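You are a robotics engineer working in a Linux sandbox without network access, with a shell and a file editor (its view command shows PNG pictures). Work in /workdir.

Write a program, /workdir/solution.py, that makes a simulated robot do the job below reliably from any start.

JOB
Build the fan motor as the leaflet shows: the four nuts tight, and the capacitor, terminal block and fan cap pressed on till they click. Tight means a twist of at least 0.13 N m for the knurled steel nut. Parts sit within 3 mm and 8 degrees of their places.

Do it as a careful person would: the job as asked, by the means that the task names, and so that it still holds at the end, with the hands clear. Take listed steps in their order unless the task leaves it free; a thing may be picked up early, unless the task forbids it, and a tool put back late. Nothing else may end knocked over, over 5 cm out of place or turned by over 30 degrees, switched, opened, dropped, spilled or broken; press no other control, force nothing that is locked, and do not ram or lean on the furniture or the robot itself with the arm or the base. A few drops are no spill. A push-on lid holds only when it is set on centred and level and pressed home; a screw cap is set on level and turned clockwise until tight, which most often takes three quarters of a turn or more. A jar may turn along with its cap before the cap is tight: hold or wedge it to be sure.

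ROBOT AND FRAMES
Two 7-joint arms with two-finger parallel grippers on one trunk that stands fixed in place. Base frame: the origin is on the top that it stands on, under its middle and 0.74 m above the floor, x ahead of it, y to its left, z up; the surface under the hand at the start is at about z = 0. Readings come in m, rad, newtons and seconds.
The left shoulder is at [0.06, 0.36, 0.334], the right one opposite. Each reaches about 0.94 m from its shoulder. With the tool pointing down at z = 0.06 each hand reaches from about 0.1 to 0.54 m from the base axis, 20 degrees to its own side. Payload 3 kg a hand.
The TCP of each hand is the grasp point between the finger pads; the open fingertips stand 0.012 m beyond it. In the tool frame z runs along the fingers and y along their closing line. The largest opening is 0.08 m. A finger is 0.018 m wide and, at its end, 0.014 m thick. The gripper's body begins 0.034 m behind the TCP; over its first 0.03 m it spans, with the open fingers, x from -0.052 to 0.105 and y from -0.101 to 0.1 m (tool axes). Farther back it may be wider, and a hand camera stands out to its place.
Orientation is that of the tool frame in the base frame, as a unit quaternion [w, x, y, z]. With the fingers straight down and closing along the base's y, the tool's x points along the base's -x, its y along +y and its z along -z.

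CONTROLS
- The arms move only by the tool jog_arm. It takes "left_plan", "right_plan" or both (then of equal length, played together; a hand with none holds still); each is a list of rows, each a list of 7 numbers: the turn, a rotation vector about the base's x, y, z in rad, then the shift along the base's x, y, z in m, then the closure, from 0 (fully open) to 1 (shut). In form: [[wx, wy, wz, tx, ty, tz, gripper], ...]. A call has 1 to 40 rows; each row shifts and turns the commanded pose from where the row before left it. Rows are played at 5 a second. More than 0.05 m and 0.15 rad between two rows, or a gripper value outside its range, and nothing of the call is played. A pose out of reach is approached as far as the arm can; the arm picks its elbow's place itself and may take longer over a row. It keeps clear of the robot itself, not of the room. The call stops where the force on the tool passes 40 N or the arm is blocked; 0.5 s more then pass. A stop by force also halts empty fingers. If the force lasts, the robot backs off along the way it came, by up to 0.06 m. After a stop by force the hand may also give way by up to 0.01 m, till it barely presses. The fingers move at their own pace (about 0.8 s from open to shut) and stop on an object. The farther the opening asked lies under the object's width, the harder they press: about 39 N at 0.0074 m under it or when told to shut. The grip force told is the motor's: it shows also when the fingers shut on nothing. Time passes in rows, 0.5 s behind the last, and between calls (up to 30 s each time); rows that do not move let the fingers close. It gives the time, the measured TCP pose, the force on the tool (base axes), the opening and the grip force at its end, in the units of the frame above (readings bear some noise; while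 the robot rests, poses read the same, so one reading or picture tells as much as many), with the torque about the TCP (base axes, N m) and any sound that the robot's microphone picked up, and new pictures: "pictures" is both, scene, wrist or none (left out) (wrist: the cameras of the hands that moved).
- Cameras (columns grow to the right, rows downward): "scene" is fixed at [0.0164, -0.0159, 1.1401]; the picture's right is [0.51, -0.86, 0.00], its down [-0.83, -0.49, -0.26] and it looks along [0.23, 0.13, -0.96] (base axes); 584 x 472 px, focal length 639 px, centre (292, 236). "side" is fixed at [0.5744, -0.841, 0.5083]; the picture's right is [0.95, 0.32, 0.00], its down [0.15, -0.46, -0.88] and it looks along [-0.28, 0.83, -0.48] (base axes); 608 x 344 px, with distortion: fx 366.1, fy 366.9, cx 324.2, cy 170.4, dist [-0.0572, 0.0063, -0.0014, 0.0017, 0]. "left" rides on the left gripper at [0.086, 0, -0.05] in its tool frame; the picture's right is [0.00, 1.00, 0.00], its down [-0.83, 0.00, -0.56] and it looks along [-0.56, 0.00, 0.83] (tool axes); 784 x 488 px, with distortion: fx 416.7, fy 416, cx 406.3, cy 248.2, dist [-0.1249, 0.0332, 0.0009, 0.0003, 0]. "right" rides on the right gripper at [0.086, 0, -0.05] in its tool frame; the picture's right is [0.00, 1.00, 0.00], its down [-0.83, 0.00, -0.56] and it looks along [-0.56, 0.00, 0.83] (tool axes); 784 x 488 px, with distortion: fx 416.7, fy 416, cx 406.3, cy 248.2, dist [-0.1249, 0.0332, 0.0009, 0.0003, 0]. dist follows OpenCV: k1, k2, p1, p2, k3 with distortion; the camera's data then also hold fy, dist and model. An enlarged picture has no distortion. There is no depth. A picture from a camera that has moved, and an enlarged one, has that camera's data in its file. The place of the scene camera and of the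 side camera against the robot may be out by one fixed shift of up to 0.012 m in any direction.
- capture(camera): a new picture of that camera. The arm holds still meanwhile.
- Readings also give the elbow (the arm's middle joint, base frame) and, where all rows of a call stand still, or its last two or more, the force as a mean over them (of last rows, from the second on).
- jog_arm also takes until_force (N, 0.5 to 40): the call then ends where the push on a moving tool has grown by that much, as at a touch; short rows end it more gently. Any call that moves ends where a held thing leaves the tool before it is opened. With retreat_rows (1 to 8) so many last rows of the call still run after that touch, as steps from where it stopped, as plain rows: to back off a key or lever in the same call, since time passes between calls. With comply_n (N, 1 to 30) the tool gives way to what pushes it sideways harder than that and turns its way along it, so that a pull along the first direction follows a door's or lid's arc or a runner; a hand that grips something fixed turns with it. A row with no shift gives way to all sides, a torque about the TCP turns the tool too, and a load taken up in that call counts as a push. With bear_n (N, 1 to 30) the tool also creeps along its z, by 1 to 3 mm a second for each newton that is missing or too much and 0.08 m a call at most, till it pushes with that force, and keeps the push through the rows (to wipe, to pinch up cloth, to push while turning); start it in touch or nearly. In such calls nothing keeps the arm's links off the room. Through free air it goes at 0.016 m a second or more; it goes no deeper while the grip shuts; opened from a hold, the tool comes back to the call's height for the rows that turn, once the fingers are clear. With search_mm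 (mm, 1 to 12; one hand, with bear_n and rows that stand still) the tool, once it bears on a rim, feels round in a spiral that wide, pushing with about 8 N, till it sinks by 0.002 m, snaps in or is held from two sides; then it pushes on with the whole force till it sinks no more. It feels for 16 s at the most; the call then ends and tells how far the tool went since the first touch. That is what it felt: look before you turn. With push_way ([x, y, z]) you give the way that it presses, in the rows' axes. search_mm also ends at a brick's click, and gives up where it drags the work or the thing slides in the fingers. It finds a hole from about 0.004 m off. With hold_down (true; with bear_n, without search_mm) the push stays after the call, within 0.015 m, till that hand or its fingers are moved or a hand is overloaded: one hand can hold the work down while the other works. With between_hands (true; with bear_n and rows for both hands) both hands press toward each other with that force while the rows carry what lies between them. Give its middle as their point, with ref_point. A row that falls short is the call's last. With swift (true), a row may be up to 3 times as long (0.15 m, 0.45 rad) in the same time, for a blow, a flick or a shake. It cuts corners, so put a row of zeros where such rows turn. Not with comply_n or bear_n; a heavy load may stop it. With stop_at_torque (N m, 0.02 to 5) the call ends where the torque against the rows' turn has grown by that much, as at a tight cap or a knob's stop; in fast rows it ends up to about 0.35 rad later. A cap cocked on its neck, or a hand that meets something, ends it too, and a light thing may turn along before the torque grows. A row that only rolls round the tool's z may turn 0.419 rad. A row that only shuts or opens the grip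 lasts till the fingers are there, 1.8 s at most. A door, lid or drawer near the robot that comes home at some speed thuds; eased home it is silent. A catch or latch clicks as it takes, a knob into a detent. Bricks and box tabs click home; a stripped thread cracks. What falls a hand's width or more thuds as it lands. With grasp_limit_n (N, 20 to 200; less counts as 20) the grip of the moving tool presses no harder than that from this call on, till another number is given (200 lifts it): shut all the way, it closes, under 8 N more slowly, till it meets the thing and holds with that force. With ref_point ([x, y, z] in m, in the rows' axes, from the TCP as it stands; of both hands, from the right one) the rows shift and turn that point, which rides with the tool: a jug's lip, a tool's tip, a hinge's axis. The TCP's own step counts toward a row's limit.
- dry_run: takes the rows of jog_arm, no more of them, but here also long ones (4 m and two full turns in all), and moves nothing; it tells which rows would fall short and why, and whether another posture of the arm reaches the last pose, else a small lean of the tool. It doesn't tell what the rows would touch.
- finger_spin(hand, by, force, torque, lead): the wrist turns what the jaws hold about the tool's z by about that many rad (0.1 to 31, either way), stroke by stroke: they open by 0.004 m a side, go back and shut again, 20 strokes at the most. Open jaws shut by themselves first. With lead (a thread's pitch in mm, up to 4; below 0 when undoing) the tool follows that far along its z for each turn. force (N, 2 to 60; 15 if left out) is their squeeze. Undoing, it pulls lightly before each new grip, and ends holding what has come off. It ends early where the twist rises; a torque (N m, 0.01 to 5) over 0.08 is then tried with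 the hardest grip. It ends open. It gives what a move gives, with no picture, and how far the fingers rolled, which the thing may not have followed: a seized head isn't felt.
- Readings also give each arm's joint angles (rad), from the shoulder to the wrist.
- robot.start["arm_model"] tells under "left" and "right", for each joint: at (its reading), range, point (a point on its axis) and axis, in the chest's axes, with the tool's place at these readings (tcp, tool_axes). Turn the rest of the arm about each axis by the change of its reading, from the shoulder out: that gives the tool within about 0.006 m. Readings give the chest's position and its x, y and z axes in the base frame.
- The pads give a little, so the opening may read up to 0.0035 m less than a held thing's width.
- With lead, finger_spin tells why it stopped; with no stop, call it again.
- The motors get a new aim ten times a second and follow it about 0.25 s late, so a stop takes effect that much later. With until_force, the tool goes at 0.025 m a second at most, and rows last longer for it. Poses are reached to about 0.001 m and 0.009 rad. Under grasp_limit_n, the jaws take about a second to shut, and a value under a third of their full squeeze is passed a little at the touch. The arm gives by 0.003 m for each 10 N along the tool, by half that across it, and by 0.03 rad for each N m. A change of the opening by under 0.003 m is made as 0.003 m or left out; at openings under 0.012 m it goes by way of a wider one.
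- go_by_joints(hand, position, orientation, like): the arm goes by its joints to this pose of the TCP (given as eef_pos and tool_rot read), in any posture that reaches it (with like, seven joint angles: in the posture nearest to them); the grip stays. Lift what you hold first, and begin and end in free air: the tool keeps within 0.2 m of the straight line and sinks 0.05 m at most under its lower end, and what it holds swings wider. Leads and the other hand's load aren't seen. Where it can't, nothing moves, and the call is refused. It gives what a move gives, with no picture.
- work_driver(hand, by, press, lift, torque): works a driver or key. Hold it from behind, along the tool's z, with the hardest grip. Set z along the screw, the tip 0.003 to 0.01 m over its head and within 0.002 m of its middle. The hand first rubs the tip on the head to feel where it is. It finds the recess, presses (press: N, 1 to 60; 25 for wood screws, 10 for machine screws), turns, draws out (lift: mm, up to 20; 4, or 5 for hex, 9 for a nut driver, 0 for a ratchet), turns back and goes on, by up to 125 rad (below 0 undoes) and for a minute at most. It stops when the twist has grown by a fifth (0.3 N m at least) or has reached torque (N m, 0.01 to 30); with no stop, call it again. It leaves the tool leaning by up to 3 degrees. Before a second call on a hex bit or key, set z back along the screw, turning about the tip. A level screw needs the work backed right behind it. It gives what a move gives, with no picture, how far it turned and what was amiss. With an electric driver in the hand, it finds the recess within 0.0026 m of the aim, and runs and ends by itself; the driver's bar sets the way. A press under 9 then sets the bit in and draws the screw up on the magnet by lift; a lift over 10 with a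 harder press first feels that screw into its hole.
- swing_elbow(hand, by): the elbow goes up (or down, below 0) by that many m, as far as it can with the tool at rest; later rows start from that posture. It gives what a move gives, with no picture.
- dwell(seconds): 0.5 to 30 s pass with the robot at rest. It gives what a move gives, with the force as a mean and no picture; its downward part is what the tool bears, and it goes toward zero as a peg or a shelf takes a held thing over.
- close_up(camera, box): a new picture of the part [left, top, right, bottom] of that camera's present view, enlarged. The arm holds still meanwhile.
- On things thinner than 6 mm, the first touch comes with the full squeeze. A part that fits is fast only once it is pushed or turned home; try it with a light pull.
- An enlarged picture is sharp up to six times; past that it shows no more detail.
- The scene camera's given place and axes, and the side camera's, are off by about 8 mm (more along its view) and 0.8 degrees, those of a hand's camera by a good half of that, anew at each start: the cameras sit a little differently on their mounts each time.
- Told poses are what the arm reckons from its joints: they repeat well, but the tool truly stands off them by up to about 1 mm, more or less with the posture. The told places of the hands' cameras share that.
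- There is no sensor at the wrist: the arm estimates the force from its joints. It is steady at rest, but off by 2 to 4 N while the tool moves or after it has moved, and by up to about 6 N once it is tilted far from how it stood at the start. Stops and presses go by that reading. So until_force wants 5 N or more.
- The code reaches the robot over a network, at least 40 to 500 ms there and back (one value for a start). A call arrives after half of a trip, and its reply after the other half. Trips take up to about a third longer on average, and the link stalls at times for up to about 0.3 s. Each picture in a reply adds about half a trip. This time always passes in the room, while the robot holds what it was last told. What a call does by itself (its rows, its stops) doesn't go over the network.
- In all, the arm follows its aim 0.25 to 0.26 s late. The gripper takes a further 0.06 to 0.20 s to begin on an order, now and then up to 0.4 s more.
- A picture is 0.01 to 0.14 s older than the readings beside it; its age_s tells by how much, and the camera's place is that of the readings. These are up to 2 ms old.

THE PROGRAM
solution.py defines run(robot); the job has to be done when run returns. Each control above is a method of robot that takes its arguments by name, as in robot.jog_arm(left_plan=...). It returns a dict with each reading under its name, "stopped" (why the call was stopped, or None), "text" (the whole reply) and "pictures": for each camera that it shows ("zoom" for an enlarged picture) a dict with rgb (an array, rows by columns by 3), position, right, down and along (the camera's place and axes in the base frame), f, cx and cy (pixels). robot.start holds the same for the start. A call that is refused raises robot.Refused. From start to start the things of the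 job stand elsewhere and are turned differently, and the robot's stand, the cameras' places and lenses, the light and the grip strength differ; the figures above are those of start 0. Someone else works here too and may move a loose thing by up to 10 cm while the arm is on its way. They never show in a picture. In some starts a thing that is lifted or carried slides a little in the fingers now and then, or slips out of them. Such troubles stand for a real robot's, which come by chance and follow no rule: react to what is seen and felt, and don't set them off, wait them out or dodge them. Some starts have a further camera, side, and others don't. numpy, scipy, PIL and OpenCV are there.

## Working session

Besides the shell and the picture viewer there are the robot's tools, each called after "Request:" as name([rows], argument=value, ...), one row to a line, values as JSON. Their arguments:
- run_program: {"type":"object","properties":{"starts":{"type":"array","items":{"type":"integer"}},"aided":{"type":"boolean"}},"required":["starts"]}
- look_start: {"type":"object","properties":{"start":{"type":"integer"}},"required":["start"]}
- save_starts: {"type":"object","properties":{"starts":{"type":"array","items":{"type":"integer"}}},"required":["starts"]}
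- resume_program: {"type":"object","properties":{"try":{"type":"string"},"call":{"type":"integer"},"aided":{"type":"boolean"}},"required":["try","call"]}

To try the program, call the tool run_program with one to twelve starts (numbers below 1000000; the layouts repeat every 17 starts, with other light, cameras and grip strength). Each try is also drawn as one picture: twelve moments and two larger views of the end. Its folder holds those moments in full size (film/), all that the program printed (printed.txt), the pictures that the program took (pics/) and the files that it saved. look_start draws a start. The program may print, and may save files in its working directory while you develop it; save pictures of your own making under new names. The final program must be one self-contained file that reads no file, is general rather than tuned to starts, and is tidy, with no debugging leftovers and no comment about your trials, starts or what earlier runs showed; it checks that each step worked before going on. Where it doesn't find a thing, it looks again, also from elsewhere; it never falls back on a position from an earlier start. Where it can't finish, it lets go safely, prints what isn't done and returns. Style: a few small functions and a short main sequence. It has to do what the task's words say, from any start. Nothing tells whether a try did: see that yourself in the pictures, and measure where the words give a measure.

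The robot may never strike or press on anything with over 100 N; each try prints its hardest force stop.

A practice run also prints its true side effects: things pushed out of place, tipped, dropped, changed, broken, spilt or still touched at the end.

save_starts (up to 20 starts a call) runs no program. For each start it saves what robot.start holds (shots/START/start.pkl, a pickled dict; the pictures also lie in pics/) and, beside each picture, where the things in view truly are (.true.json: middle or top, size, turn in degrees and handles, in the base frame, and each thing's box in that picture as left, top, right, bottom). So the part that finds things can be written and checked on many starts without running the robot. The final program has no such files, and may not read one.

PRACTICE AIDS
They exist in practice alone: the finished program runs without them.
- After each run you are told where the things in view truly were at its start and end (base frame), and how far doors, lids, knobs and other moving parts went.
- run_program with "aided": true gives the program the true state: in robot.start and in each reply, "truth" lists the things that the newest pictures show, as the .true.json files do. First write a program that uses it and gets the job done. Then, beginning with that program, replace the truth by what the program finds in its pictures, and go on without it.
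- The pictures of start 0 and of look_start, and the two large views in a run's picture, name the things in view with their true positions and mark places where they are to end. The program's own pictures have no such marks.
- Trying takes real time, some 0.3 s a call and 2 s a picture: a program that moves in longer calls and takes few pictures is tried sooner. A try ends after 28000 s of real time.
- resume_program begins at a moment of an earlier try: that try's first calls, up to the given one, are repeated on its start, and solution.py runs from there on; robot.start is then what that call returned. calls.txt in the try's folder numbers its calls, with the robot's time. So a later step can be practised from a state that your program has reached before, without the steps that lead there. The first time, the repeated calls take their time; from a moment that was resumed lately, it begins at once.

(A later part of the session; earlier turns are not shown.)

```bash
cd /workdir && sed -n '/^\[20[0-9] /,/^\[222 /p' runs/026_start22/log.txt | grep -E "PICK|>|TROUBLE|STEP" | cut -c1-240;  sed -n '/^\[27[0-9] /,/^\[290 /p' runs/026_start22/log.txt | cut -c1-240; sed -n '/STEP 13/,/^\[434 /p' runs/026_start22/log.txt | cut -c1-200
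```

```text
[203 391s cpu115 w969]    > jog_arm {'until_force': 7} stopped in row 40 (right hand): 
[207 395s cpu115 w977] STEP 6 sleeve
[209 404s cpu121 w994] PICK right sleeve [220.81 346.84  33.48] top [244.92 305.57 210.  ] tool [  220.01   348.36    64.37 -2431.66  1404.83   654.13] [ 0.44  0.66  0.89  1.91 -0.16  0.46 -0.83]
[213 408s cpu121 w1003]    > jog_arm {'until_force': 8} right hand out of reach, approached as far as the arm can: row 2 (row 2: the arm would meet the robot's body; short by 0.004 m and 0.0 rad)
[213 408s cpu121 w1003] TROUBLE the fingers met something on the way to the sleeve in build advance take_part pick
[217 422s cpu126 w1027] PICK right sleeve [223.05 347.26  33.99] top [269.74 313.67 210.  ] tool [  222.52   347.64    64.97  -785.28 -2436.43  -242.91] [0.52 0.72 0.78 1.69 0.15 0.78 1.65]
[272 513s cpu141 w1213]   see check_load bearing fit 0.87 like 0.77 clear 0.91 [ 292.05   24.12  194.89   -1.1    -1.15 1569.34] d [ 0.47 -0.57  0.2 ] ERR[1.  0.1 0.4]t0
[272 513s cpu141 w1213]   held bearing gap 20.3 [  0.87  -0.   -16.39   0.     0.03 261.54] change [ 0.  -0.6 -0.   0.  -0.   0. ]
[273 513s cpu141 w1216]   see check_base base fit 0.63 like 0.17 clear 0.4 [  291.11    -9.98     0.74    -0.4      0.26 -1570.34] d [ 0.29 -0.16  0.74] ERR[1.1 0.  0.7]t0
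[275 515s cpu141 w1220]   see check_load bearing fit 0.89 like 0.77 clear 0.91 [ 290.44   24.23  126.25    5.02    7.67 1568.72] d [-0.09 -0.36  0.17] ERR[1.5 0.2 0.7]t0
[275 515s cpu141 w1220]   held bearing gap 20.3 [  0.87  -0.6  -16.39   0.     0.03 261.54] change [ 0.  0. -0.  0. -0.  0.]
[276 515s cpu141 w1222]   see check_base base fit 0.59 like 0.17 clear 0.4 [  290.6    -10.12     0.04     0.4      0.15 -1579.19] d [-0.51 -0.15  0.04] ERR[ 0.6 -0.1  0. ]t0
[277 521s cpu141 w1235]   lowered [ 0.52  0.24 -1.74] [-0.7  1.   0.8] [ 0.99  0.19  0.04  2.57 -0.02  0.39 -0.26] ''
[278 522s cpu141 w1243]   let go 28.3 [-0.2  0.1  0.1] ''
[279 523s cpu141 w1247]    > jog_arm  stopped in row 2 (right hand): the held thing left the tool; the commanded pose is now the measured one
[279 523s cpu141 w1247] TROUBLE stopped in row 2 (right hand): the held thing left the tool; the commanded pose is now the measured one in build advance install move
[282 529s cpu141 w1254] STEP 9 nut
[283 544s cpu154 w1283] PICK right nut [198.64   1.56   6.58] top [198.34   3.78 210.  ] tool [  198.61     1.73    17.58   812.56 -3032.52    24.37] [ 1.21 -0.27  0.    2.72 -0.01  0.71  0.69]
[284 544s cpu155 w1285]   see recognise nut fit 0.79 like 0.69 clear 1.0 [199.68   1.86   0.71  -1.13  -4.18   0.03] ERR[ 0.7 -0.1  0.2]t0
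[286 546s cpu155 w1290]   see refine nut fit 0.66 like 0.67 clear 1.0 [199.73   1.93   0.4    3.37   1.24   0.02] d [ 0.08  0.04 -0.31] ERR[ 0.7 -0.1 -0.1]t0
[288 550s cpu155 w1296]   see refine nut fit 0.31 like 0.58 clear 1.0 [199.7    1.89   0.46   2.41   1.51   0.  ] d [-0.02 -0.03  0.06] ERR[ 0.7 -0.1 -0. ]t0
[289 551s cpu155 w1298]   gripped nut 16.9 want 18.0 N 41.9 [-0.1 -0.6  0. ]
[291 555s cpu155 w1306] INSTALL right nut (-69, -34, 73)
[293 558s cpu156 w1315]   see check_load nut fit 0.8 like 0.61 clear 0.92 [ 256.55   58.21  193.79   -1.97    2.77 -791.79] d [-0.23 -0.49  0.07] ERR[ 0.6 -0.8  0.3]t0
[293 558s cpu156 w1315]   held nut gap 16.9 [  -0.53   -0.    -17.41   -0.51    1.91 -525.45] change [ 0.   -0.54  0.   -0.   -0.    0.  ]
[294 558s cpu156 w1317]   see check_base base fit 0.75 like 0.68 clear 0.6 [  290.81    -9.54    -0.01     0.6      0.88 -1572.75] d [ 0.22  0.55 -0.01] ERR[ 0.8  0.4 -0. ]t0
[296 560s cpu156 w1323]   see check_load nut fit 0.74 like 0.58 clear 0.92 [ 257.1    60.04   91.07   -0.97    0.56 -791.75] d [-0.1   0.03  0.1 ] ERR[ 1.1 -1.   0.6]t0
[296 560s cpu156 w1323]   held nut gap 16.9 [  -0.53   -0.54  -17.41   -0.51    1.91 -525.45] change [ 0.  0.  0. -0. -0.  0.]
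[297 560s cpu156 w1325]   see check_base base fit 0.72 like 0.55 clear 0.5 [  290.71    -9.84     0.16     0.2      0.57 -1573.74] d [-0.09 -0.32  0.16] ERR[0.7 0.1 0.2]t0
[298 563s cpu156 w1332]    > jog_arm {'until_force': 7} stopped in row 8 (right hand): 
[298 563s cpu156 w1332]      at [257.4  59.4  97.6] [-0.2  0.1  0.3] [-0.13, -0.15, 0.0] gap 16.9
[299 564s cpu156 w1339]      at [257.6  58.7  94.8] [-0.2 -2.6  4.1] [-0.13, -0.19, 0.0] gap 16.9
[299 564s cpu156 w1339]   lowered [ 0.04 -0.91 -0.81] [-0.2 -2.6  4.1] [ 1.07  0.22  0.05  2.52 -0.02  0.39  1.4 ] ''
[300 566s cpu156 w1346]   let go 24.9 [-0.3  0.5 -0.2] ''
[301 625s cpu157 w1522]    > finger_spin {'by': 16, 'force': 35, 'torque': 0.17} fingers rolled: 16.005
[301 625s cpu157 w1522]    > finger_spin {'by': 16, 'force': 35, 'torque': 0.17} strokes: 6
[301 625s cpu157 w1522]      at [255.8  58.6  92.4] [ 1.  -0.2 -1.5] [-0.05, -0.02, -0.01] gap 27.9
[302 687s cpu157 w1717]    > finger_spin {'by': 16, 'force': 35, 'torque': 0.17} fingers rolled: 16.005
[302 687s cpu157 w1717]    > finger_spin {'by': 16, 'force': 35, 'torque': 0.17} strokes: 6
[302 687s cpu157 w1717]      at [255.7  58.8  90.5] [ 1.5  2.  -2. ] [-0.2, 0.1, 0.08] gap 27.9
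[303 722s cpu157 w1852]    > finger_spin {'by': 16, 'force': 35, 'torque': 0.17} fingers rolled: 5.969
[303 722s cpu157 w1852]    > finger_spin {'by': 16, 'force': 35, 'torque': 0.17} strokes: 4
[303 722s cpu157 w1852]    > finger_spin {'by': 16, 'force': 35, 'torque': 0.17} stopped: the twist at the wrist rose to the torque asked for
[303 722s cpu157 w1852]      at [255.6  58.4  89.7] [ 0.3  0.  -0.8] [-0.03, -0.12, -0.01] gap 27.9
[304 733s cpu157 w1888]    > finger_spin {'by': 16, 'force': 35, 'torque': 0.17} fingers rolled: 0.017
[304 733s cpu157 w1888]    > finger_spin {'by': 16, 'force': 35, 'torque': 0.17} strokes: 2
[304 733s cpu157 w1888]    > finger_spin {'by': 16, 'force': 35, 'torque': 0.17} stopped: the twist at the wrist rose to the torque asked for
[304 733s cpu157 w1888]      at [255.8  58.5  89.5] [ 0.7  1.  -0.8] [-0.12, -0.16, -0.06] gap 27.6
[305 754s cpu157 w1963]    > finger_spin {'by': 2, 'force': 60, 'torque': 0.3} fingers rolled: 2.007
[305 754s cpu157 w1963]    > finger_spin {'by': 2, 'force': 60, 'torque': 0.3} strokes: 3
[305 754s cpu157 w1963]      at [255.8  59.3  89.5] [-0.5  1.  -1.4] [-0.09, -0.26, -0.09] gap 26.8
[307 756s cpu157 w1969]   proud nut -0.0 fit 0.27 like 0.56 clear 0.91 [-0.03  0.08 -0.55 15.04  5.93  0.02] ERR[1.9 0.2 0.7]t0
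[308 758s cpu157 w1972] STEP 10 nut
[315 783s cpu168 w2020] PICK left nut [ 199.64 -110.79    7.26] top [ 198.58 -110.63  210.  ] tool [ 199.56 -110.78   18.26 3031.62  812.33   10.84] [ 0.74  0.01  0.54  2.41 -0.01  0.72 -1.32]
[316 783s cpu168 w2023]   see recognise nut fit 0.94 like 0.74 clear 1.0 [ 198.8  -110.91   -0.72   -2.53   -1.92    0.  ] ERR[-0.2  0.1 -1.2]t0
[318 785s cpu168 w2027]   see refine nut fit 0.85 like 0.8 clear 1.0 [ 199.05 -110.92   -0.21    9.91   -9.51    0.02] d [ 0.2  -0.1   0.51] ERR[-0.   0.  -0.7]t0
[320 789s cpu168 w2035]   see refine nut fit 0.67 like 0.72 clear 1.0 [ 198.86 -111.12   -0.5     5.96   -6.92    0.02] d [-0.17 -0.17 -0.29] ERR[-0.2 -0.2 -1. ]t0
[321 791s cpu168 w2042]   gripped nut 16.7 want 18.0 N 42.2 [ 1.5 -1.1  0.5]
[323 794s cpu169 w2053] INSTALL left nut (-1, 34, 73)
[325 797s cpu170 w2062]   see check_load nut fit 0.75 like 0.62 clear 0.92 [ 324.81  -10.83  191.42    5.1    -3.57 1038.3 ] d [ 0.36 -1.33 -0.29] ERR[-0.2  0.1 -1.1]t0
[325 797s cpu170 w2063]   held nut gap 16.7 [  -0.58   -0.    -18.53   -4.02   -1.08 2616.6 ] change [ 0.    0.39  0.    0.    0.   -0.  ]
[326 797s cpu170 w2065]   see check_base base fit 0.85 like 0.54 clear 0.51 [  289.41    -9.86    -0.31     0.68     0.78 -1565.59] d [-1.3  -0.07 -0.31] ERR[-0.6  0.1 -0.3]t0
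[328 799s cpu170 w2071]   see check_load nut fit 0.79 like 0.65 clear 0.92 [ 323.52  -10.2    89.97    8.47   -9.77 1057.23] d [-0.   -1.28 -0.28] ERR[ 0.5 -0.3 -0.5]t1
[328 799s cpu170 w2071]   held nut gap 16.7 [  -0.58    0.39  -18.53   -4.02   -1.08 2616.6 ] change [-0.   -0.01  0.    0.    0.   -0.  ]
[329 799s cpu170 w2073]   see check_base base fit 0.9 like 0.38 clear 0.4 [  289.36   -10.01    -0.46     1.       1.13 -1565.28] d [-0.04 -0.21 -0.46] ERR[-0.6 -0.1 -0.5]t0
[330 802s cpu170 w2082]    > jog_arm {'until_force': 7} stopped in row 8 (left hand): 
[330 802s cpu170 w2082]      at [323.5  -8.7  95.9] [ 2.2 -1.2 -0.2] [0.03, 0.02, -0.16] gap 16.7
[330 802s cpu170 w2082]   lowered [ 0.51  0.89 -0.17] [ 2.2 -1.2 -0.2] [ 0.9   0.2   0.04  2.55 -0.04  0.4  -0.58] ''
[331 803s cpu170 w2085]   let go 24.9 [ 1.7 -1.4 -0.4] ''
[333 856s cpu170 w2258]    > finger_spin {'by': 16, 'force': 35, 'torque': 0.17} fingers rolled: 16.005
[333 856s cpu170 w2258]    > finger_spin {'by': 16, 'force': 35, 'torque': 0.17} strokes: 6
[333 856s cpu170 w2258]      at [323.4  -9.1  91.6] [ 1.1 -0.6 -0.9] [0.11, 0.01, -0.2] gap 27.9
[334 923s cpu170 w2466]    > finger_spin {'by': 16, 'force': 35, 'torque': 0.17} fingers rolled: 16.005
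[334 923s cpu170 w2466]    > finger_spin {'by': 16, 'force': 35, 'torque': 0.17} strokes: 7
[334 923s cpu170 w2466]      at [324.4  -8.   90.8] [ 0.7 -1.  -0.4] [0.2, -0.14, -0.15] gap 27.9
[335 958s cpu170 w2573]    > finger_spin {'by': 16, 'force': 35, 'torque': 0.17} fingers rolled: 6.004
[335 958s cpu170 w2573]    > finger_spin {'by': 16, 'force': 35, 'torque': 0.17} strokes: 5
[335 958s cpu170 w2573]    > finger_spin {'by': 16, 'force': 35, 'torque': 0.17} stopped: the twist at the wrist rose to the torque asked for
[335 958s cpu170 w2573]      at [324.9  -7.6  90.3] [1.9 0.  0.7] [-0.03, 0.08, -0.09] gap 27.9
[336 970s cpu170 w2612]    > finger_spin {'by': 16, 'force': 35, 'torque': 0.17} fingers rolled: 0.035
[336 970s cpu170 w2612]    > finger_spin {'by': 16, 'force': 35, 'torque': 0.17} strokes: 2
[336 970s cpu170 w2612]    > finger_spin {'by': 16, 'force': 35, 'torque': 0.17} stopped: the twist at the wrist rose to the torque asked for
[336 970s cpu170 w2612]      at [324.9  -7.6  90.1] [1.4 0.2 0. ] [-0.02, 0.16, -0.24] gap 27.9
[337 979s cpu170 w2657]    > finger_spin {'by': 2, 'force': 60, 'torque': 0.3} fingers rolled: 2.007
[337 979s cpu170 w2657]    > finger_spin {'by': 2, 'force': 60, 'torque': 0.3} strokes: 2
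[337 979s cpu170 w2657]      at [325.1  -7.3  89.8] [0.3 0.1 0.1] [-0.12, 0.09, -0.15] gap 27.9
[339 981s cpu171 w2663]   proud nut 0.0 fit 0.3 like 0.22 clear 1.0 [-0.02  0.04  9.92 -6.26  1.32 -0.01] ERR[-1.6 -1.9  0. ]t0
[340 982s cpu171 w2665] STEP 11 nut
[344 996s cpu178 w2692] PICK left nut [ 353.45 -325.24    9.98] top [ 352.76 -334.72  175.  ] tool [  353.38  -326.23    20.93 -2822.77  1170.07    43.37] [ 1.17  0.9   0.02  1.08 -0.06  1.24 -2.72]
[345 996s cpu178 w2693]   see recognise nut fit 0.9 like 0.74 clear 1.0 [ 352.58 -325.45    4.63   16.12   -6.4  -200.79] ERR[-0.5  0.4 -1.9]t0
[347 998s cpu178 w2698]   see refine nut fit 0.9 like 0.77 clear 1.0 [ 352.76 -326.02    5.48    1.6    -7.67 -200.83] d [ 0.18 -0.48  0.85] ERR[-0.3 -0.  -1. ]t0
[349 1001s cpu178 w2704]   see refine nut fit 0.34 like 0.67 clear 1.0 [ 352.54 -326.18    5.38  -13.96    2.93 -200.82] d [-0.14 -0.06 -0.1 ] ERR[-0.4 -0.1 -1.1]t0
[350 1003s cpu178 w2707]   gripped nut 16.5 want 18.0 N 41.9 [ 1.1 -0.3  1.4]
[352 1006s cpu179 w2716] INSTALL left nut (-69, 34, 73)
[355 1012s cpu180 w2733]   see check_load nut fit 0.75 like 0.69 clear 0.92 [322.51  59.05 193.02   2.73  -0.68 785.38] d [-0.11 -0.38 -0.12] ERR[-0.5  0.  -0.5]t0
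[355 1012s cpu180 w2733]   held nut gap 16.7 [    0.08     0.     -16.74    -0.25     0.07 -2616.41] change [-0.    0.32  0.    0.   -0.   -0.  ]
[356 1012s cpu180 w2735]   see check_base base fit 0.84 like 0.66 clear 0.56 [  291.12    -9.27    -1.56    -0.49     0.37 -1552.72] d [ 1.78  0.75 -1.56] ERR[ 0.1 -0.3 -1.6]t0
[358 1014s cpu180 w2741]   see check_load nut fit 0.75 like 0.64 clear 0.92 [324.21  59.94  89.42   6.06   0.46 811.69] d [-0.2  -0.06 -0.13] ERR[-0.8 -0.1 -1.1]t0
[358 1014s cpu180 w2741]   held nut gap 16.7 [    0.08     0.32   -16.74    -0.25     0.07 -2616.41] change [-0.   -0.01 -0.    0.   -0.   -0.  ]
[359 1014s cpu180 w2743]   see check_base base fit 0.82 like 0.51 clear 0.44 [  291.08    -8.9     -0.82     0.7      0.36 -1545.8 ] d [-0.05  0.35 -0.82] ERR[ 0.1  0.1 -0.8]t0
[360 1017s cpu180 w2752]    > jog_arm {'until_force': 7} stopped in row 8 (left hand): 
[360 1017s cpu180 w2752]      at [323.3  61.1  93.8] [ 2.  -0.4 -0.4] [0.07, 0.03, -0.16] gap 16.7
[360 1017s cpu180 w2752]   lowered [-0.01 -0.1  -0.17] [ 2.  -0.4 -0.4] [ 0.85  0.1   0.    2.73  0.01  0.31 -2.02] ''
[361 1018s cpu180 w2755]   let go 24.9 [ 2.   0.3 -0.5] ''
[362 1078s cpu180 w2970]    > finger_spin {'by': 16, 'force': 35, 'torque': 0.17} fingers rolled: 16.005
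[362 1078s cpu180 w2970]    > finger_spin {'by': 16, 'force': 35, 'torque': 0.17} strokes: 6
[362 1078s cpu180 w2970]      at [323.   61.2  90.9] [ 1.2 -0.7  0.4] [0.06, 0.01, -0.14] gap 27.9
[363 1138s cpu180 w3174]    > finger_spin {'by': 16, 'force': 35, 'torque': 0.17} fingers rolled: 16.005
[363 1138s cpu180 w3174]    > finger_spin {'by': 16, 'force': 35, 'torque': 0.17} strokes: 7
[363 1138s cpu180 w3174]      at [322.   62.7  88.9] [ 1.5 -0.8  0.3] [0.09, 0.15, -0.42] gap 27.9
[364 1175s cpu180 w3304]    > finger_spin {'by': 16, 'force': 35, 'torque': 0.17} fingers rolled: 6.44
[364 1175s cpu180 w3304]    > finger_spin {'by': 16, 'force': 35, 'torque': 0.17} strokes: 4
[364 1175s cpu180 w3304]    > finger_spin {'by': 16, 'force': 35, 'torque': 0.17} stopped: the twist at the wrist rose to the torque asked for
[364 1175s cpu180 w3304]      at [322.   62.6  88.6] [ 1.7 -0.8 -0.2] [0.03, 0.12, -0.24] gap 27.9
[365 1186s cpu181 w3342]    > finger_spin {'by': 16, 'force': 35, 'torque': 0.17} fingers rolled: 0.035
[365 1186s cpu181 w3342]    > finger_spin {'by': 16, 'force': 35, 'torque': 0.17} strokes: 2
[365 1186s cpu181 w3342]    > finger_spin {'by': 16, 'force': 35, 'torque': 0.17} stopped: the twist at the wrist rose to the torque asked for
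[365 1186s cpu181 w3342]      at [322.1  62.7  88.4] [-0.1 -1.4  1.1] [0.19, -0.24, -0.41] gap 27.9
[366 1195s cpu181 w3377]    > finger_spin {'by': 2, 'force': 60, 'torque': 0.3} fingers rolled: 2.007
[366 1195s cpu181 w3377]    > finger_spin {'by': 2, 'force': 60, 'torque': 0.3} strokes: 2
[366 1195s cpu181 w3377]      at [322.2  62.7  88.8] [ 0.7 -0.6  0. ] [0.15, -0.04, -0.08] gap 27.0
[368 1196s cpu181 w3380]   proud nut 0.0 fit 0.25 like 0.42 clear 0.92 [ -0.05   0.01   0.08 -12.27  -1.95  -0.01] ERR[ 1.3 -1.1 -0.3]t0
[369 1198s cpu181 w3383] STEP 12 nut
[372 1211s cpu188 w3405] PICK left nut [ 215.02 -359.34   11.2 ] top [ 275.96 -328.16  210.  ] tool [ 213.5  -360.62   25.07 2836.04  770.03 -753.28] [ 0.42  0.98  1.03  1.49 -0.34  0.99 -1.27]
[373 1211s cpu188 w3407]   see recognise nut fit 0.87 like 0.73 clear 1.0 [ 214.7  -360.07    4.96   10.31    1.98 -100.  ] ERR[-0.3 -0.1 -1.5]t0
[375 1213s cpu189 w3411]   see refine nut fit 0.63 like 0.67 clear 1.0 [ 215.43 -360.04    5.88    8.77   -9.16 -100.05] d [0.66 0.04 0.92] ERR[ 0.4 -0.1 -0.6]t0
< truncated lines 127-135 >
...235.26  -210.16    23.64 -3114.35   412.83     0.  ] [ 1.3   0.29 -0.02  2.02  0.01  0.83 -2.14]
[392 1243s cpu195 w3480]   see recognise nut fit 0.9 like 0.7 clear 1.0 [ 236.17 -210.4     5.     10.35    1.83 -848.97] ERR[ 0.2  0.5 -1.5]t0
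[394 1245s cpu195 w3484]   see refine nut fit 0.85 like 0.79 clear 1.0 [ 236.25 -210.64    5.68   22.21   -2.66 -848.96] d [ 0.02 -0.29  0.68] ERR[ 0.2  0.2 -0.8]t0
[396 1248s cpu195 w3491]   see refine nut fit 0.49 like 0.68 clear 1.0 [ 236.19 -210.96    5.72   -0.41   -5.92 -848.97] d [-0.02 -0.18  0.05] ERR[ 0.2  0.1 -0.8]t0
[397 1250s cpu195 w3493]   gripped nut 16.9 want 18.0 N 42.3 [ 0.5 -0.7 -0.1]
[399 1253s cpu195 w3502] INSTALL left nut (-1, -34, 73)
[401 1256s cpu196 w3512]   see check_load nut fit 0.79 like 0.71 clear 0.94 [ 255.87   -9.4   190.07    9.33   -0.81 -237.79] d [-0.21 -0.36 -2.4 ] ERR[-0.1 -0.5 -0.4]t0
[401 1256s cpu196 w3512]   held nut gap 16.5 [  -0.42    0.    -17.23   -3.76   -1.   2621.94] change [-0.37  0.36  2.4   6.98  6.06  0.02]
[402 1256s cpu196 w3514]   see check_base base fit 0.83 like 0.55 clear 0.51 [  290.72    -7.52    -0.29     0.93     0.23 -1533.44] d [-0.37  1.35 -0.29] ERR[-0.3  0.4 -0.3]t0
[404 1258s cpu196 w3521]   see check_load nut fit 0.76 like 0.75 clear 0.94 [ 256.73   -7.85   91.02   -4.29    2.24 -223.49] d [-0.38 -0.15 -0.27] ERR[-0.3 -0.8 -0.5]t1
[404 1258s cpu196 w3521]   held nut gap 16.5 [  -0.16    0.24  -19.63    1.75   10.26 2621.92] change [ 0.    0.05  0.    0.    0.   -0.  ]
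[405 1258s cpu196 w3523]   see check_base base fit 0.82 like 0.53 clear 0.46 [  290.67    -7.61    -0.41     1.57    -0.09 -1532.09] d [-0.09 -0.13 -0.41] ERR[-0.4  0.3 -0.4]t0
[406 1261s cpu196 w3532]    > jog_arm {'until_force': 7} stopped in row 8 (left hand): 
[406 1261s cpu196 w3532]      at [256.5  -7.8  97. ] [ 0.  -1.6  1.2] [0.0, -0.01, -0.23] gap 16.5
[406 1261s cpu196 w3532]   lowered [ 0.16 -0.16 -0.18] [ 0.  -1.6  1.2] [ 1.03  0.12  0.05  2.67 -0.01  0.34 -1.76] ''
[407 1263s cpu196 w3537]   let go 24.5 [ 0.1 -1.8  0.7] ''
[409 1325s cpu197 w3760]    > finger_spin {'by': 16, 'force': 35, 'torque': 0.17} fingers rolled: 16.005
[409 1325s cpu197 w3760]    > finger_spin {'by': 16, 'force': 35, 'torque': 0.17} strokes: 7
[409 1325s cpu197 w3760]      at [256.6  -7.9  92.4] [0.1 0.  0.7] [-0.07, -0.24, -0.24] gap 27.9
[410 1385s cpu197 w4015]    > finger_spin {'by': 16, 'force': 35, 'torque': 0.17} fingers rolled: 16.005
[410 1385s cpu197 w4015]    > finger_spin {'by': 16, 'force': 35, 'torque': 0.17} strokes: 7
[410 1385s cpu197 w4015]      at [251.9  -3.2  90.1] [ 0.3 -0.2 -0.1] [-0.04, 0.01, -0.12] gap 27.9
[411 1420s cpu197 w4166]    > finger_spin {'by': 16, 'force': 35, 'torque': 0.17} fingers rolled: 6.039
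[411 1420s cpu197 w4166]    > finger_spin {'by': 16, 'force': 35, 'torque': 0.17} strokes: 5
[411 1420s cpu197 w4166]    > finger_spin {'by': 16, 'force': 35, 'torque': 0.17} stopped: the twist at the wrist rose to the torque asked for
[411 1420s cpu197 w4166]      at [250.5  -1.   89.2] [ 1.  -0.3  0.3] [-0.05, 0.09, -0.18] gap 27.9
[412 1432s cpu197 w4205]    > finger_spin {'by': 16, 'force': 35, 'torque': 0.17} fingers rolled: 0.035
[412 1432s cpu197 w4205]    > finger_spin {'by': 16, 'force': 35, 'torque': 0.17} strokes: 2
[412 1432s cpu197 w4205]    > finger_spin {'by': 16, 'force': 35, 'torque': 0.17} stopped: the twist at the wrist rose to the torque asked for
[412 1432s cpu197 w4205]      at [250.5  -1.   89.1] [ 1.6 -1.4  0.4] [0.22, 0.08, -0.25] gap 27.7
[413 1449s cpu197 w4274]    > finger_spin {'by': 2, 'force': 60, 'torque': 0.3} fingers rolled: 0.838
[413 1449s cpu197 w4274]    > finger_spin {'by': 2, 'force': 60, 'torque': 0.3} strokes: 2
[413 1449s cpu197 w4274]    > finger_spin {'by': 2, 'force': 60, 'torque': 0.3} stopped: the twist at the wrist rose to the torque asked for
[413 1449s cpu197 w4274]      at [250.5  -1.2  88.9] [1.  0.4 0.1] [-0.05, -0.01, -0.27] gap 27.0
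[415 1450s cpu197 w4280]   proud nut 0.0 fit 0.21 like -0.0 clear 0.96 [-0.04  0.09  0.34 -8.55  1.76 -0.01] ERR[ 6.6 -7.   0.1]t0
[416 1452s cpu197 w4281] STEP 13 block
[418 1456s cpu200 w4289]    > REFUSED go_by_joints it found no way there; nothing moved
[420 1458s cpu200 w4291]    > REFUSED go_by_joints it found no way there; nothing moved
[421 1458s cpu200 w4291]    > REFUSED go_by_joints it found no way there; nothing moved
[423 1459s cpu200 w4294]    > REFUSED go_by_joints it found no way there; nothing moved
[423 1459s cpu200 w4294] TROUBLE it found no way there; nothing moved in travel travel travel travel travel
[426 1460s cpu202 w4302]    > REFUSED go_by_joints it found no way there; nothing moved
[427 1460s cpu202 w4302]    > REFUSED go_by_joints it found no way there; nothing moved
[428 1460s cpu202 w4303]    > REFUSED go_by_joints it found no way there; nothing moved
[428 1460s cpu202 w4303] TROUBLE it found no way there; nothing moved in take_part reach travel travel travel
[431 1465s cpu204 w4311]    > REFUSED go_by_joints it found no way there; nothing moved
[432 1465s cpu204 w4311]    > REFUSED go_by_joints it found no way there; nothing moved
[433 1465s cpu204 w4312]    > REFUSED go_by_joints it found no way there; nothing moved
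[433 1465s cpu204 w4312] TROUBLE it found no way there; nothing moved in take_part reach travel travel travel
[436 1469s cpu207 w4320]    > REFUSED go_by_joints it found no way there; nothing moved
[437 1469s cpu207 w4320]    > REFUSED go_by_joints it found no way there; nothing moved
[438 1469s cpu207 w4320]    > REFUSED go_by_joints it found no way there; nothing moved
[438 1469s cpu207 w4320] TROUBLE it found no way there; nothing moved in take_part reach travel travel travel
[441 1473s cpu209 w4328]    > REFUSED go_by_joints it found no way there; nothing moved
[442 1473s cpu209 w4328]    > REFUSED go_by_joints it found no way there; nothing moved
[443 1473s cpu209 w4329]    > REFUSED go_by_joints it found no way there; nothing moved
[443 1473s cpu209 w4329] TROUBLE it found no way there; nothing moved in take_part reach travel travel travel
[446 1478s cpu211 w4336]    > REFUSED go_by_joints it found no way there; nothing moved
[447 1478s cpu211 w4336]    > REFUSED go_by_joints it found no way there; nothing moved
[448 1478s cpu211 w4337]    > REFUSED go_by_joints it found no way there; nothing moved
[448 1478s cpu211 w4337] TROUBLE it found no way there; nothing moved in take_part reach travel travel travel
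[451 1482s cpu214 w4345]    > REFUSED go_by_joints it found no way there; nothing moved
[452 1482s cpu214 w4345]    > REFUSED go_by_joints it found no way there; nothing moved
[453 1482s cpu214 w4345]    > REFUSED go_by_joints it found no way there; nothing moved
[453 1482s cpu214 w4345] TROUBLE it found no way there; nothing moved in take_part reach travel travel travel
[456 1486s cpu216 w4353]    > REFUSED go_by_joints it found no way there; nothing moved
[457 1486s cpu216 w4353]    > REFUSED go_by_joints it found no way there; nothing moved
[458 1486s cpu216 w4354]    > REFUSED go_by_joints it found no way there; nothing moved
[458 1486s cpu216 w4354] TROUBLE it found no way there; nothing moved in take_part reach travel travel travel
[461 1490s cpu218 w4361]    > REFUSED go_by_joints it found no way there; nothing moved
[462 1490s cpu218 w4361]    > REFUSED go_by_joints it found no way there; nothing moved
[463 1490s cpu218 w4361]    > REFUSED go_by_joints it found no way there; nothing moved
[463 1490s cpu218 w4361] TROUBLE it found no way there; nothing moved in take_part reach travel travel travel
[466 1495s cpu221 w4369]    > REFUSED go_by_joints it found no way there; nothing moved
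[467 1495s cpu221 w4369]    > REFUSED go_by_joints it found no way there; nothing moved
[468 1495s cpu221 w4369]    > REFUSED go_by_joints it found no way there; nothing moved
[468 1495s cpu221 w4369] TROUBLE it found no way there; nothing moved in take_part reach travel travel travel
[471 1499s cpu223 w4375]    > REFUSED go_by_joints it found no way there; nothing moved
[472 1499s cpu223 w4376]    > REFUSED go_by_joints it found no way there; nothing moved
[473 1499s cpu223 w4376]    > REFUSED go_by_joints it found no way there; nothing moved
[473 1499s cpu223 w4376] TROUBLE it found no way there; nothing moved in take_part reach travel travel travel
[476 1503s cpu225 w4384]    > REFUSED go_by_joints it found no way there; nothing moved
[477 1503s cpu225 w4384]    > REFUSED go_by_joints it found no way there; nothing moved
[478 1503s cpu225 w4384]    > REFUSED go_by_joints it found no way there; nothing moved
[478 1503s cpu225 w4384] TROUBLE it found no way there; nothing moved in take_part reach travel travel travel
[481 1508s cpu228 w4392]    > REFUSED go_by_joints it found no way there; nothing moved
[482 1508s cpu228 w4392]    > REFUSED go_by_joints it found no way there; nothing moved
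[483 1508s cpu228 w4392]    > REFUSED go_by_joints it found no way there; nothing moved
[483 1508s cpu228 w4392] TROUBLE it found no way there; nothing moved in take_part reach travel travel travel
[486 1512s cpu230 w4400]    > REFUSED go_by_joints it found no way there; nothing moved
[487 1512s cpu230 w4400]    > REFUSED go_by_joints it found no way there; nothing moved
[488 1512s cpu230 w4400]    > REFUSED go_by_joints it found no way there; nothing moved
[488 1512s cpu230 w4400] TROUBLE it found no way there; nothing moved in take_part reach travel travel travel
[490 1516s cpu230 w4402] TROUBLE it found no way there; nothing moved in <module> run run build
[416 1452s cpu197 w4281] STEP 13 block
[418 1456s cpu200 w4289]    > REFUSED go_by_joints it found no way there; nothing moved
[420 1458s cpu200 w4291]    > REFUSED go_by_joints it found no way there; nothing moved
[421 1458s cpu200 w4291]    > REFUSED go_by_joints it found no way there; nothing moved
[423 1459s cpu200 w4294]    > REFUSED go_by_joints it found no way there; nothing moved
[423 1459s cpu200 w4294] TROUBLE it found no way there; nothing moved in travel travel travel travel travel
[426 1460s cpu202 w4302]    > REFUSED go_by_joints it found no way there; nothing moved
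[427 1460s cpu202 w4302]    > REFUSED go_by_joints it found no way there; nothing moved
[428 1460s cpu202 w4303]    > REFUSED go_by_joints it found no way there; nothing moved
[428 1460s cpu202 w4303] TROUBLE it found no way there; nothing moved in take_part reach travel travel travel
[431 1465s cpu204 w4311]    > REFUSED go_by_joints it found no way there; nothing moved
[432 1465s cpu204 w4311]    > REFUSED go_by_joints it found no way there; nothing moved
[433 1465s cpu204 w4312]    > REFUSED go_by_joints it found no way there; nothing moved
[433 1465s cpu204 w4312] TROUBLE it found no way there; nothing moved in take_part reach travel travel travel
[436 1469s cpu207 w4320]    > REFUSED go_by_joints it found no way there; nothing moved
[437 1469s cpu207 w4320]    > REFUSED go_by_joints it found no way there; nothing moved
[438 1469s cpu207 w4320]    > REFUSED go_by_joints it found no way there; nothing moved
[438 1469s cpu207 w4320] TROUBLE it found no way there; nothing moved in take_part reach travel travel travel
[441 1473s cpu209 w4328]    > REFUSED go_by_joints it found no way there; nothing moved
[442 1473s cpu209 w4328]    > REFUSED go_by_joints it found no way there; nothing moved
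[443 1473s cpu209 w4329]    > REFUSED go_by_joints it found no way there; nothing moved
[443 1473s cpu209 w4329] TROUBLE it found no way there; nothing moved in take_part reach travel travel travel
[446 1478s cpu211 w4336]    > REFUSED go_by_joints it found no way there; nothing moved
[447 1478s cpu211 w4336]    > REFUSED go_by_joints it found no way there; nothing moved
[448 1478s cpu211 w4337]    > REFUSED go_by_joints it found no way there; nothing moved
[448 1478s cpu211 w4337] TROUBLE it found no way there; nothing moved in take_part reach travel travel travel
[451 1482s cpu214 w4345]    > REFUSED go_by_joints it found no way there; nothing moved
[452 1482s cpu214 w4345]    > REFUSED go_by_joints it found no way there; nothing moved
[453 1482s cpu214 w4345]    > REFUSED go_by_joints it found no way there; nothing moved
[453 1482s cpu214 w4345] TROUBLE it found no way there; nothing moved in take_part reach travel travel travel
[456 1486s cpu216 w4353]    > REFUSED go_by_joints it found no way there; nothing moved
[457 1486s cpu216 w4353]    > REFUSED go_by_joints it found no way there; nothing moved
[458 1486s cpu216 w4354]    > REFUSED go_by_joints it found no way there; nothing moved
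[458 1486s cpu216 w4354] TROUBLE it found no way there; nothing moved in take_part reach travel travel travel
[461 1490s cpu218 w4361]    > REFUSED go_by_joints it found no way there; nothing moved
[462 1490s cpu218 w4361]    > REFUSED go_by_joints it found no way there; nothing moved
[463 1490s cpu218 w4361]    > REFUSED go_by_joints it found no way there; nothing moved
[463 1490s cpu218 w4361] TROUBLE it found no way there; nothing moved in take_part reach travel travel travel
[466 1495s cpu221 w4369]    > REFUSED go_by_joints it found no way there; nothing moved
[467 1495s cpu221 w4369]    > REFUSED go_by_joints it found no way there; nothing moved
[468 1495s cpu221 w4369]    > REFUSED go_by_joints it found no way there; nothing moved
[468 1495s cpu221 w4369] TROUBLE it found no way there; nothing moved in take_part reach travel travel travel
[471 1499s cpu223 w4375]    > REFUSED go_by_joints it found no way there; nothing moved
[472 1499s cpu223 w4376]    > REFUSED go_by_joints it found no way there; nothing moved
[473 1499s cpu223 w4376]    > REFUSED go_by_joints it found no way there; nothing moved
[473 1499s cpu223 w4376] TROUBLE it found no way there; nothing moved in take_part reach travel travel travel
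[476 1503s cpu225 w4384]    > REFUSED go_by_joints it found no way there; nothing moved
[477 1503s cpu225 w4384]    > REFUSED go_by_joints it found no way there; nothing moved
[478 1503s cpu225 w4384]    > REFUSED go_by_joints it found no way there; nothing moved
[478 1503s cpu225 w4384] TROUBLE it found no way there; nothing moved in take_part reach travel travel travel
[481 1508s cpu228 w4392]    > REFUSED go_by_joints it found no way there; nothing moved
[482 1508s cpu228 w4392]    > REFUSED go_by_joints it found no way there; nothing moved
[483 1508s cpu228 w4392]    > REFUSED go_by_joints it found no way there; nothing moved
[483 1508s cpu228 w4392] TROUBLE it found no way there; nothing moved in take_part reach travel travel travel
[486 1512s cpu230 w4400]    > REFUSED go_by_joints it found no way there; nothing moved
[487 1512s cpu230 w4400]    > REFUSED go_by_joints it found no way there; nothing moved
[488 1512s cpu230 w4400]    > REFUSED go_by_joints it found no way there; nothing moved
[488 1512s cpu230 w4400] TROUBLE it found no way there; nothing moved in take_part reach travel travel travel
[490 1516s cpu230 w4402] TROUBLE it found no way there; nothing moved in <module> run run build
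```

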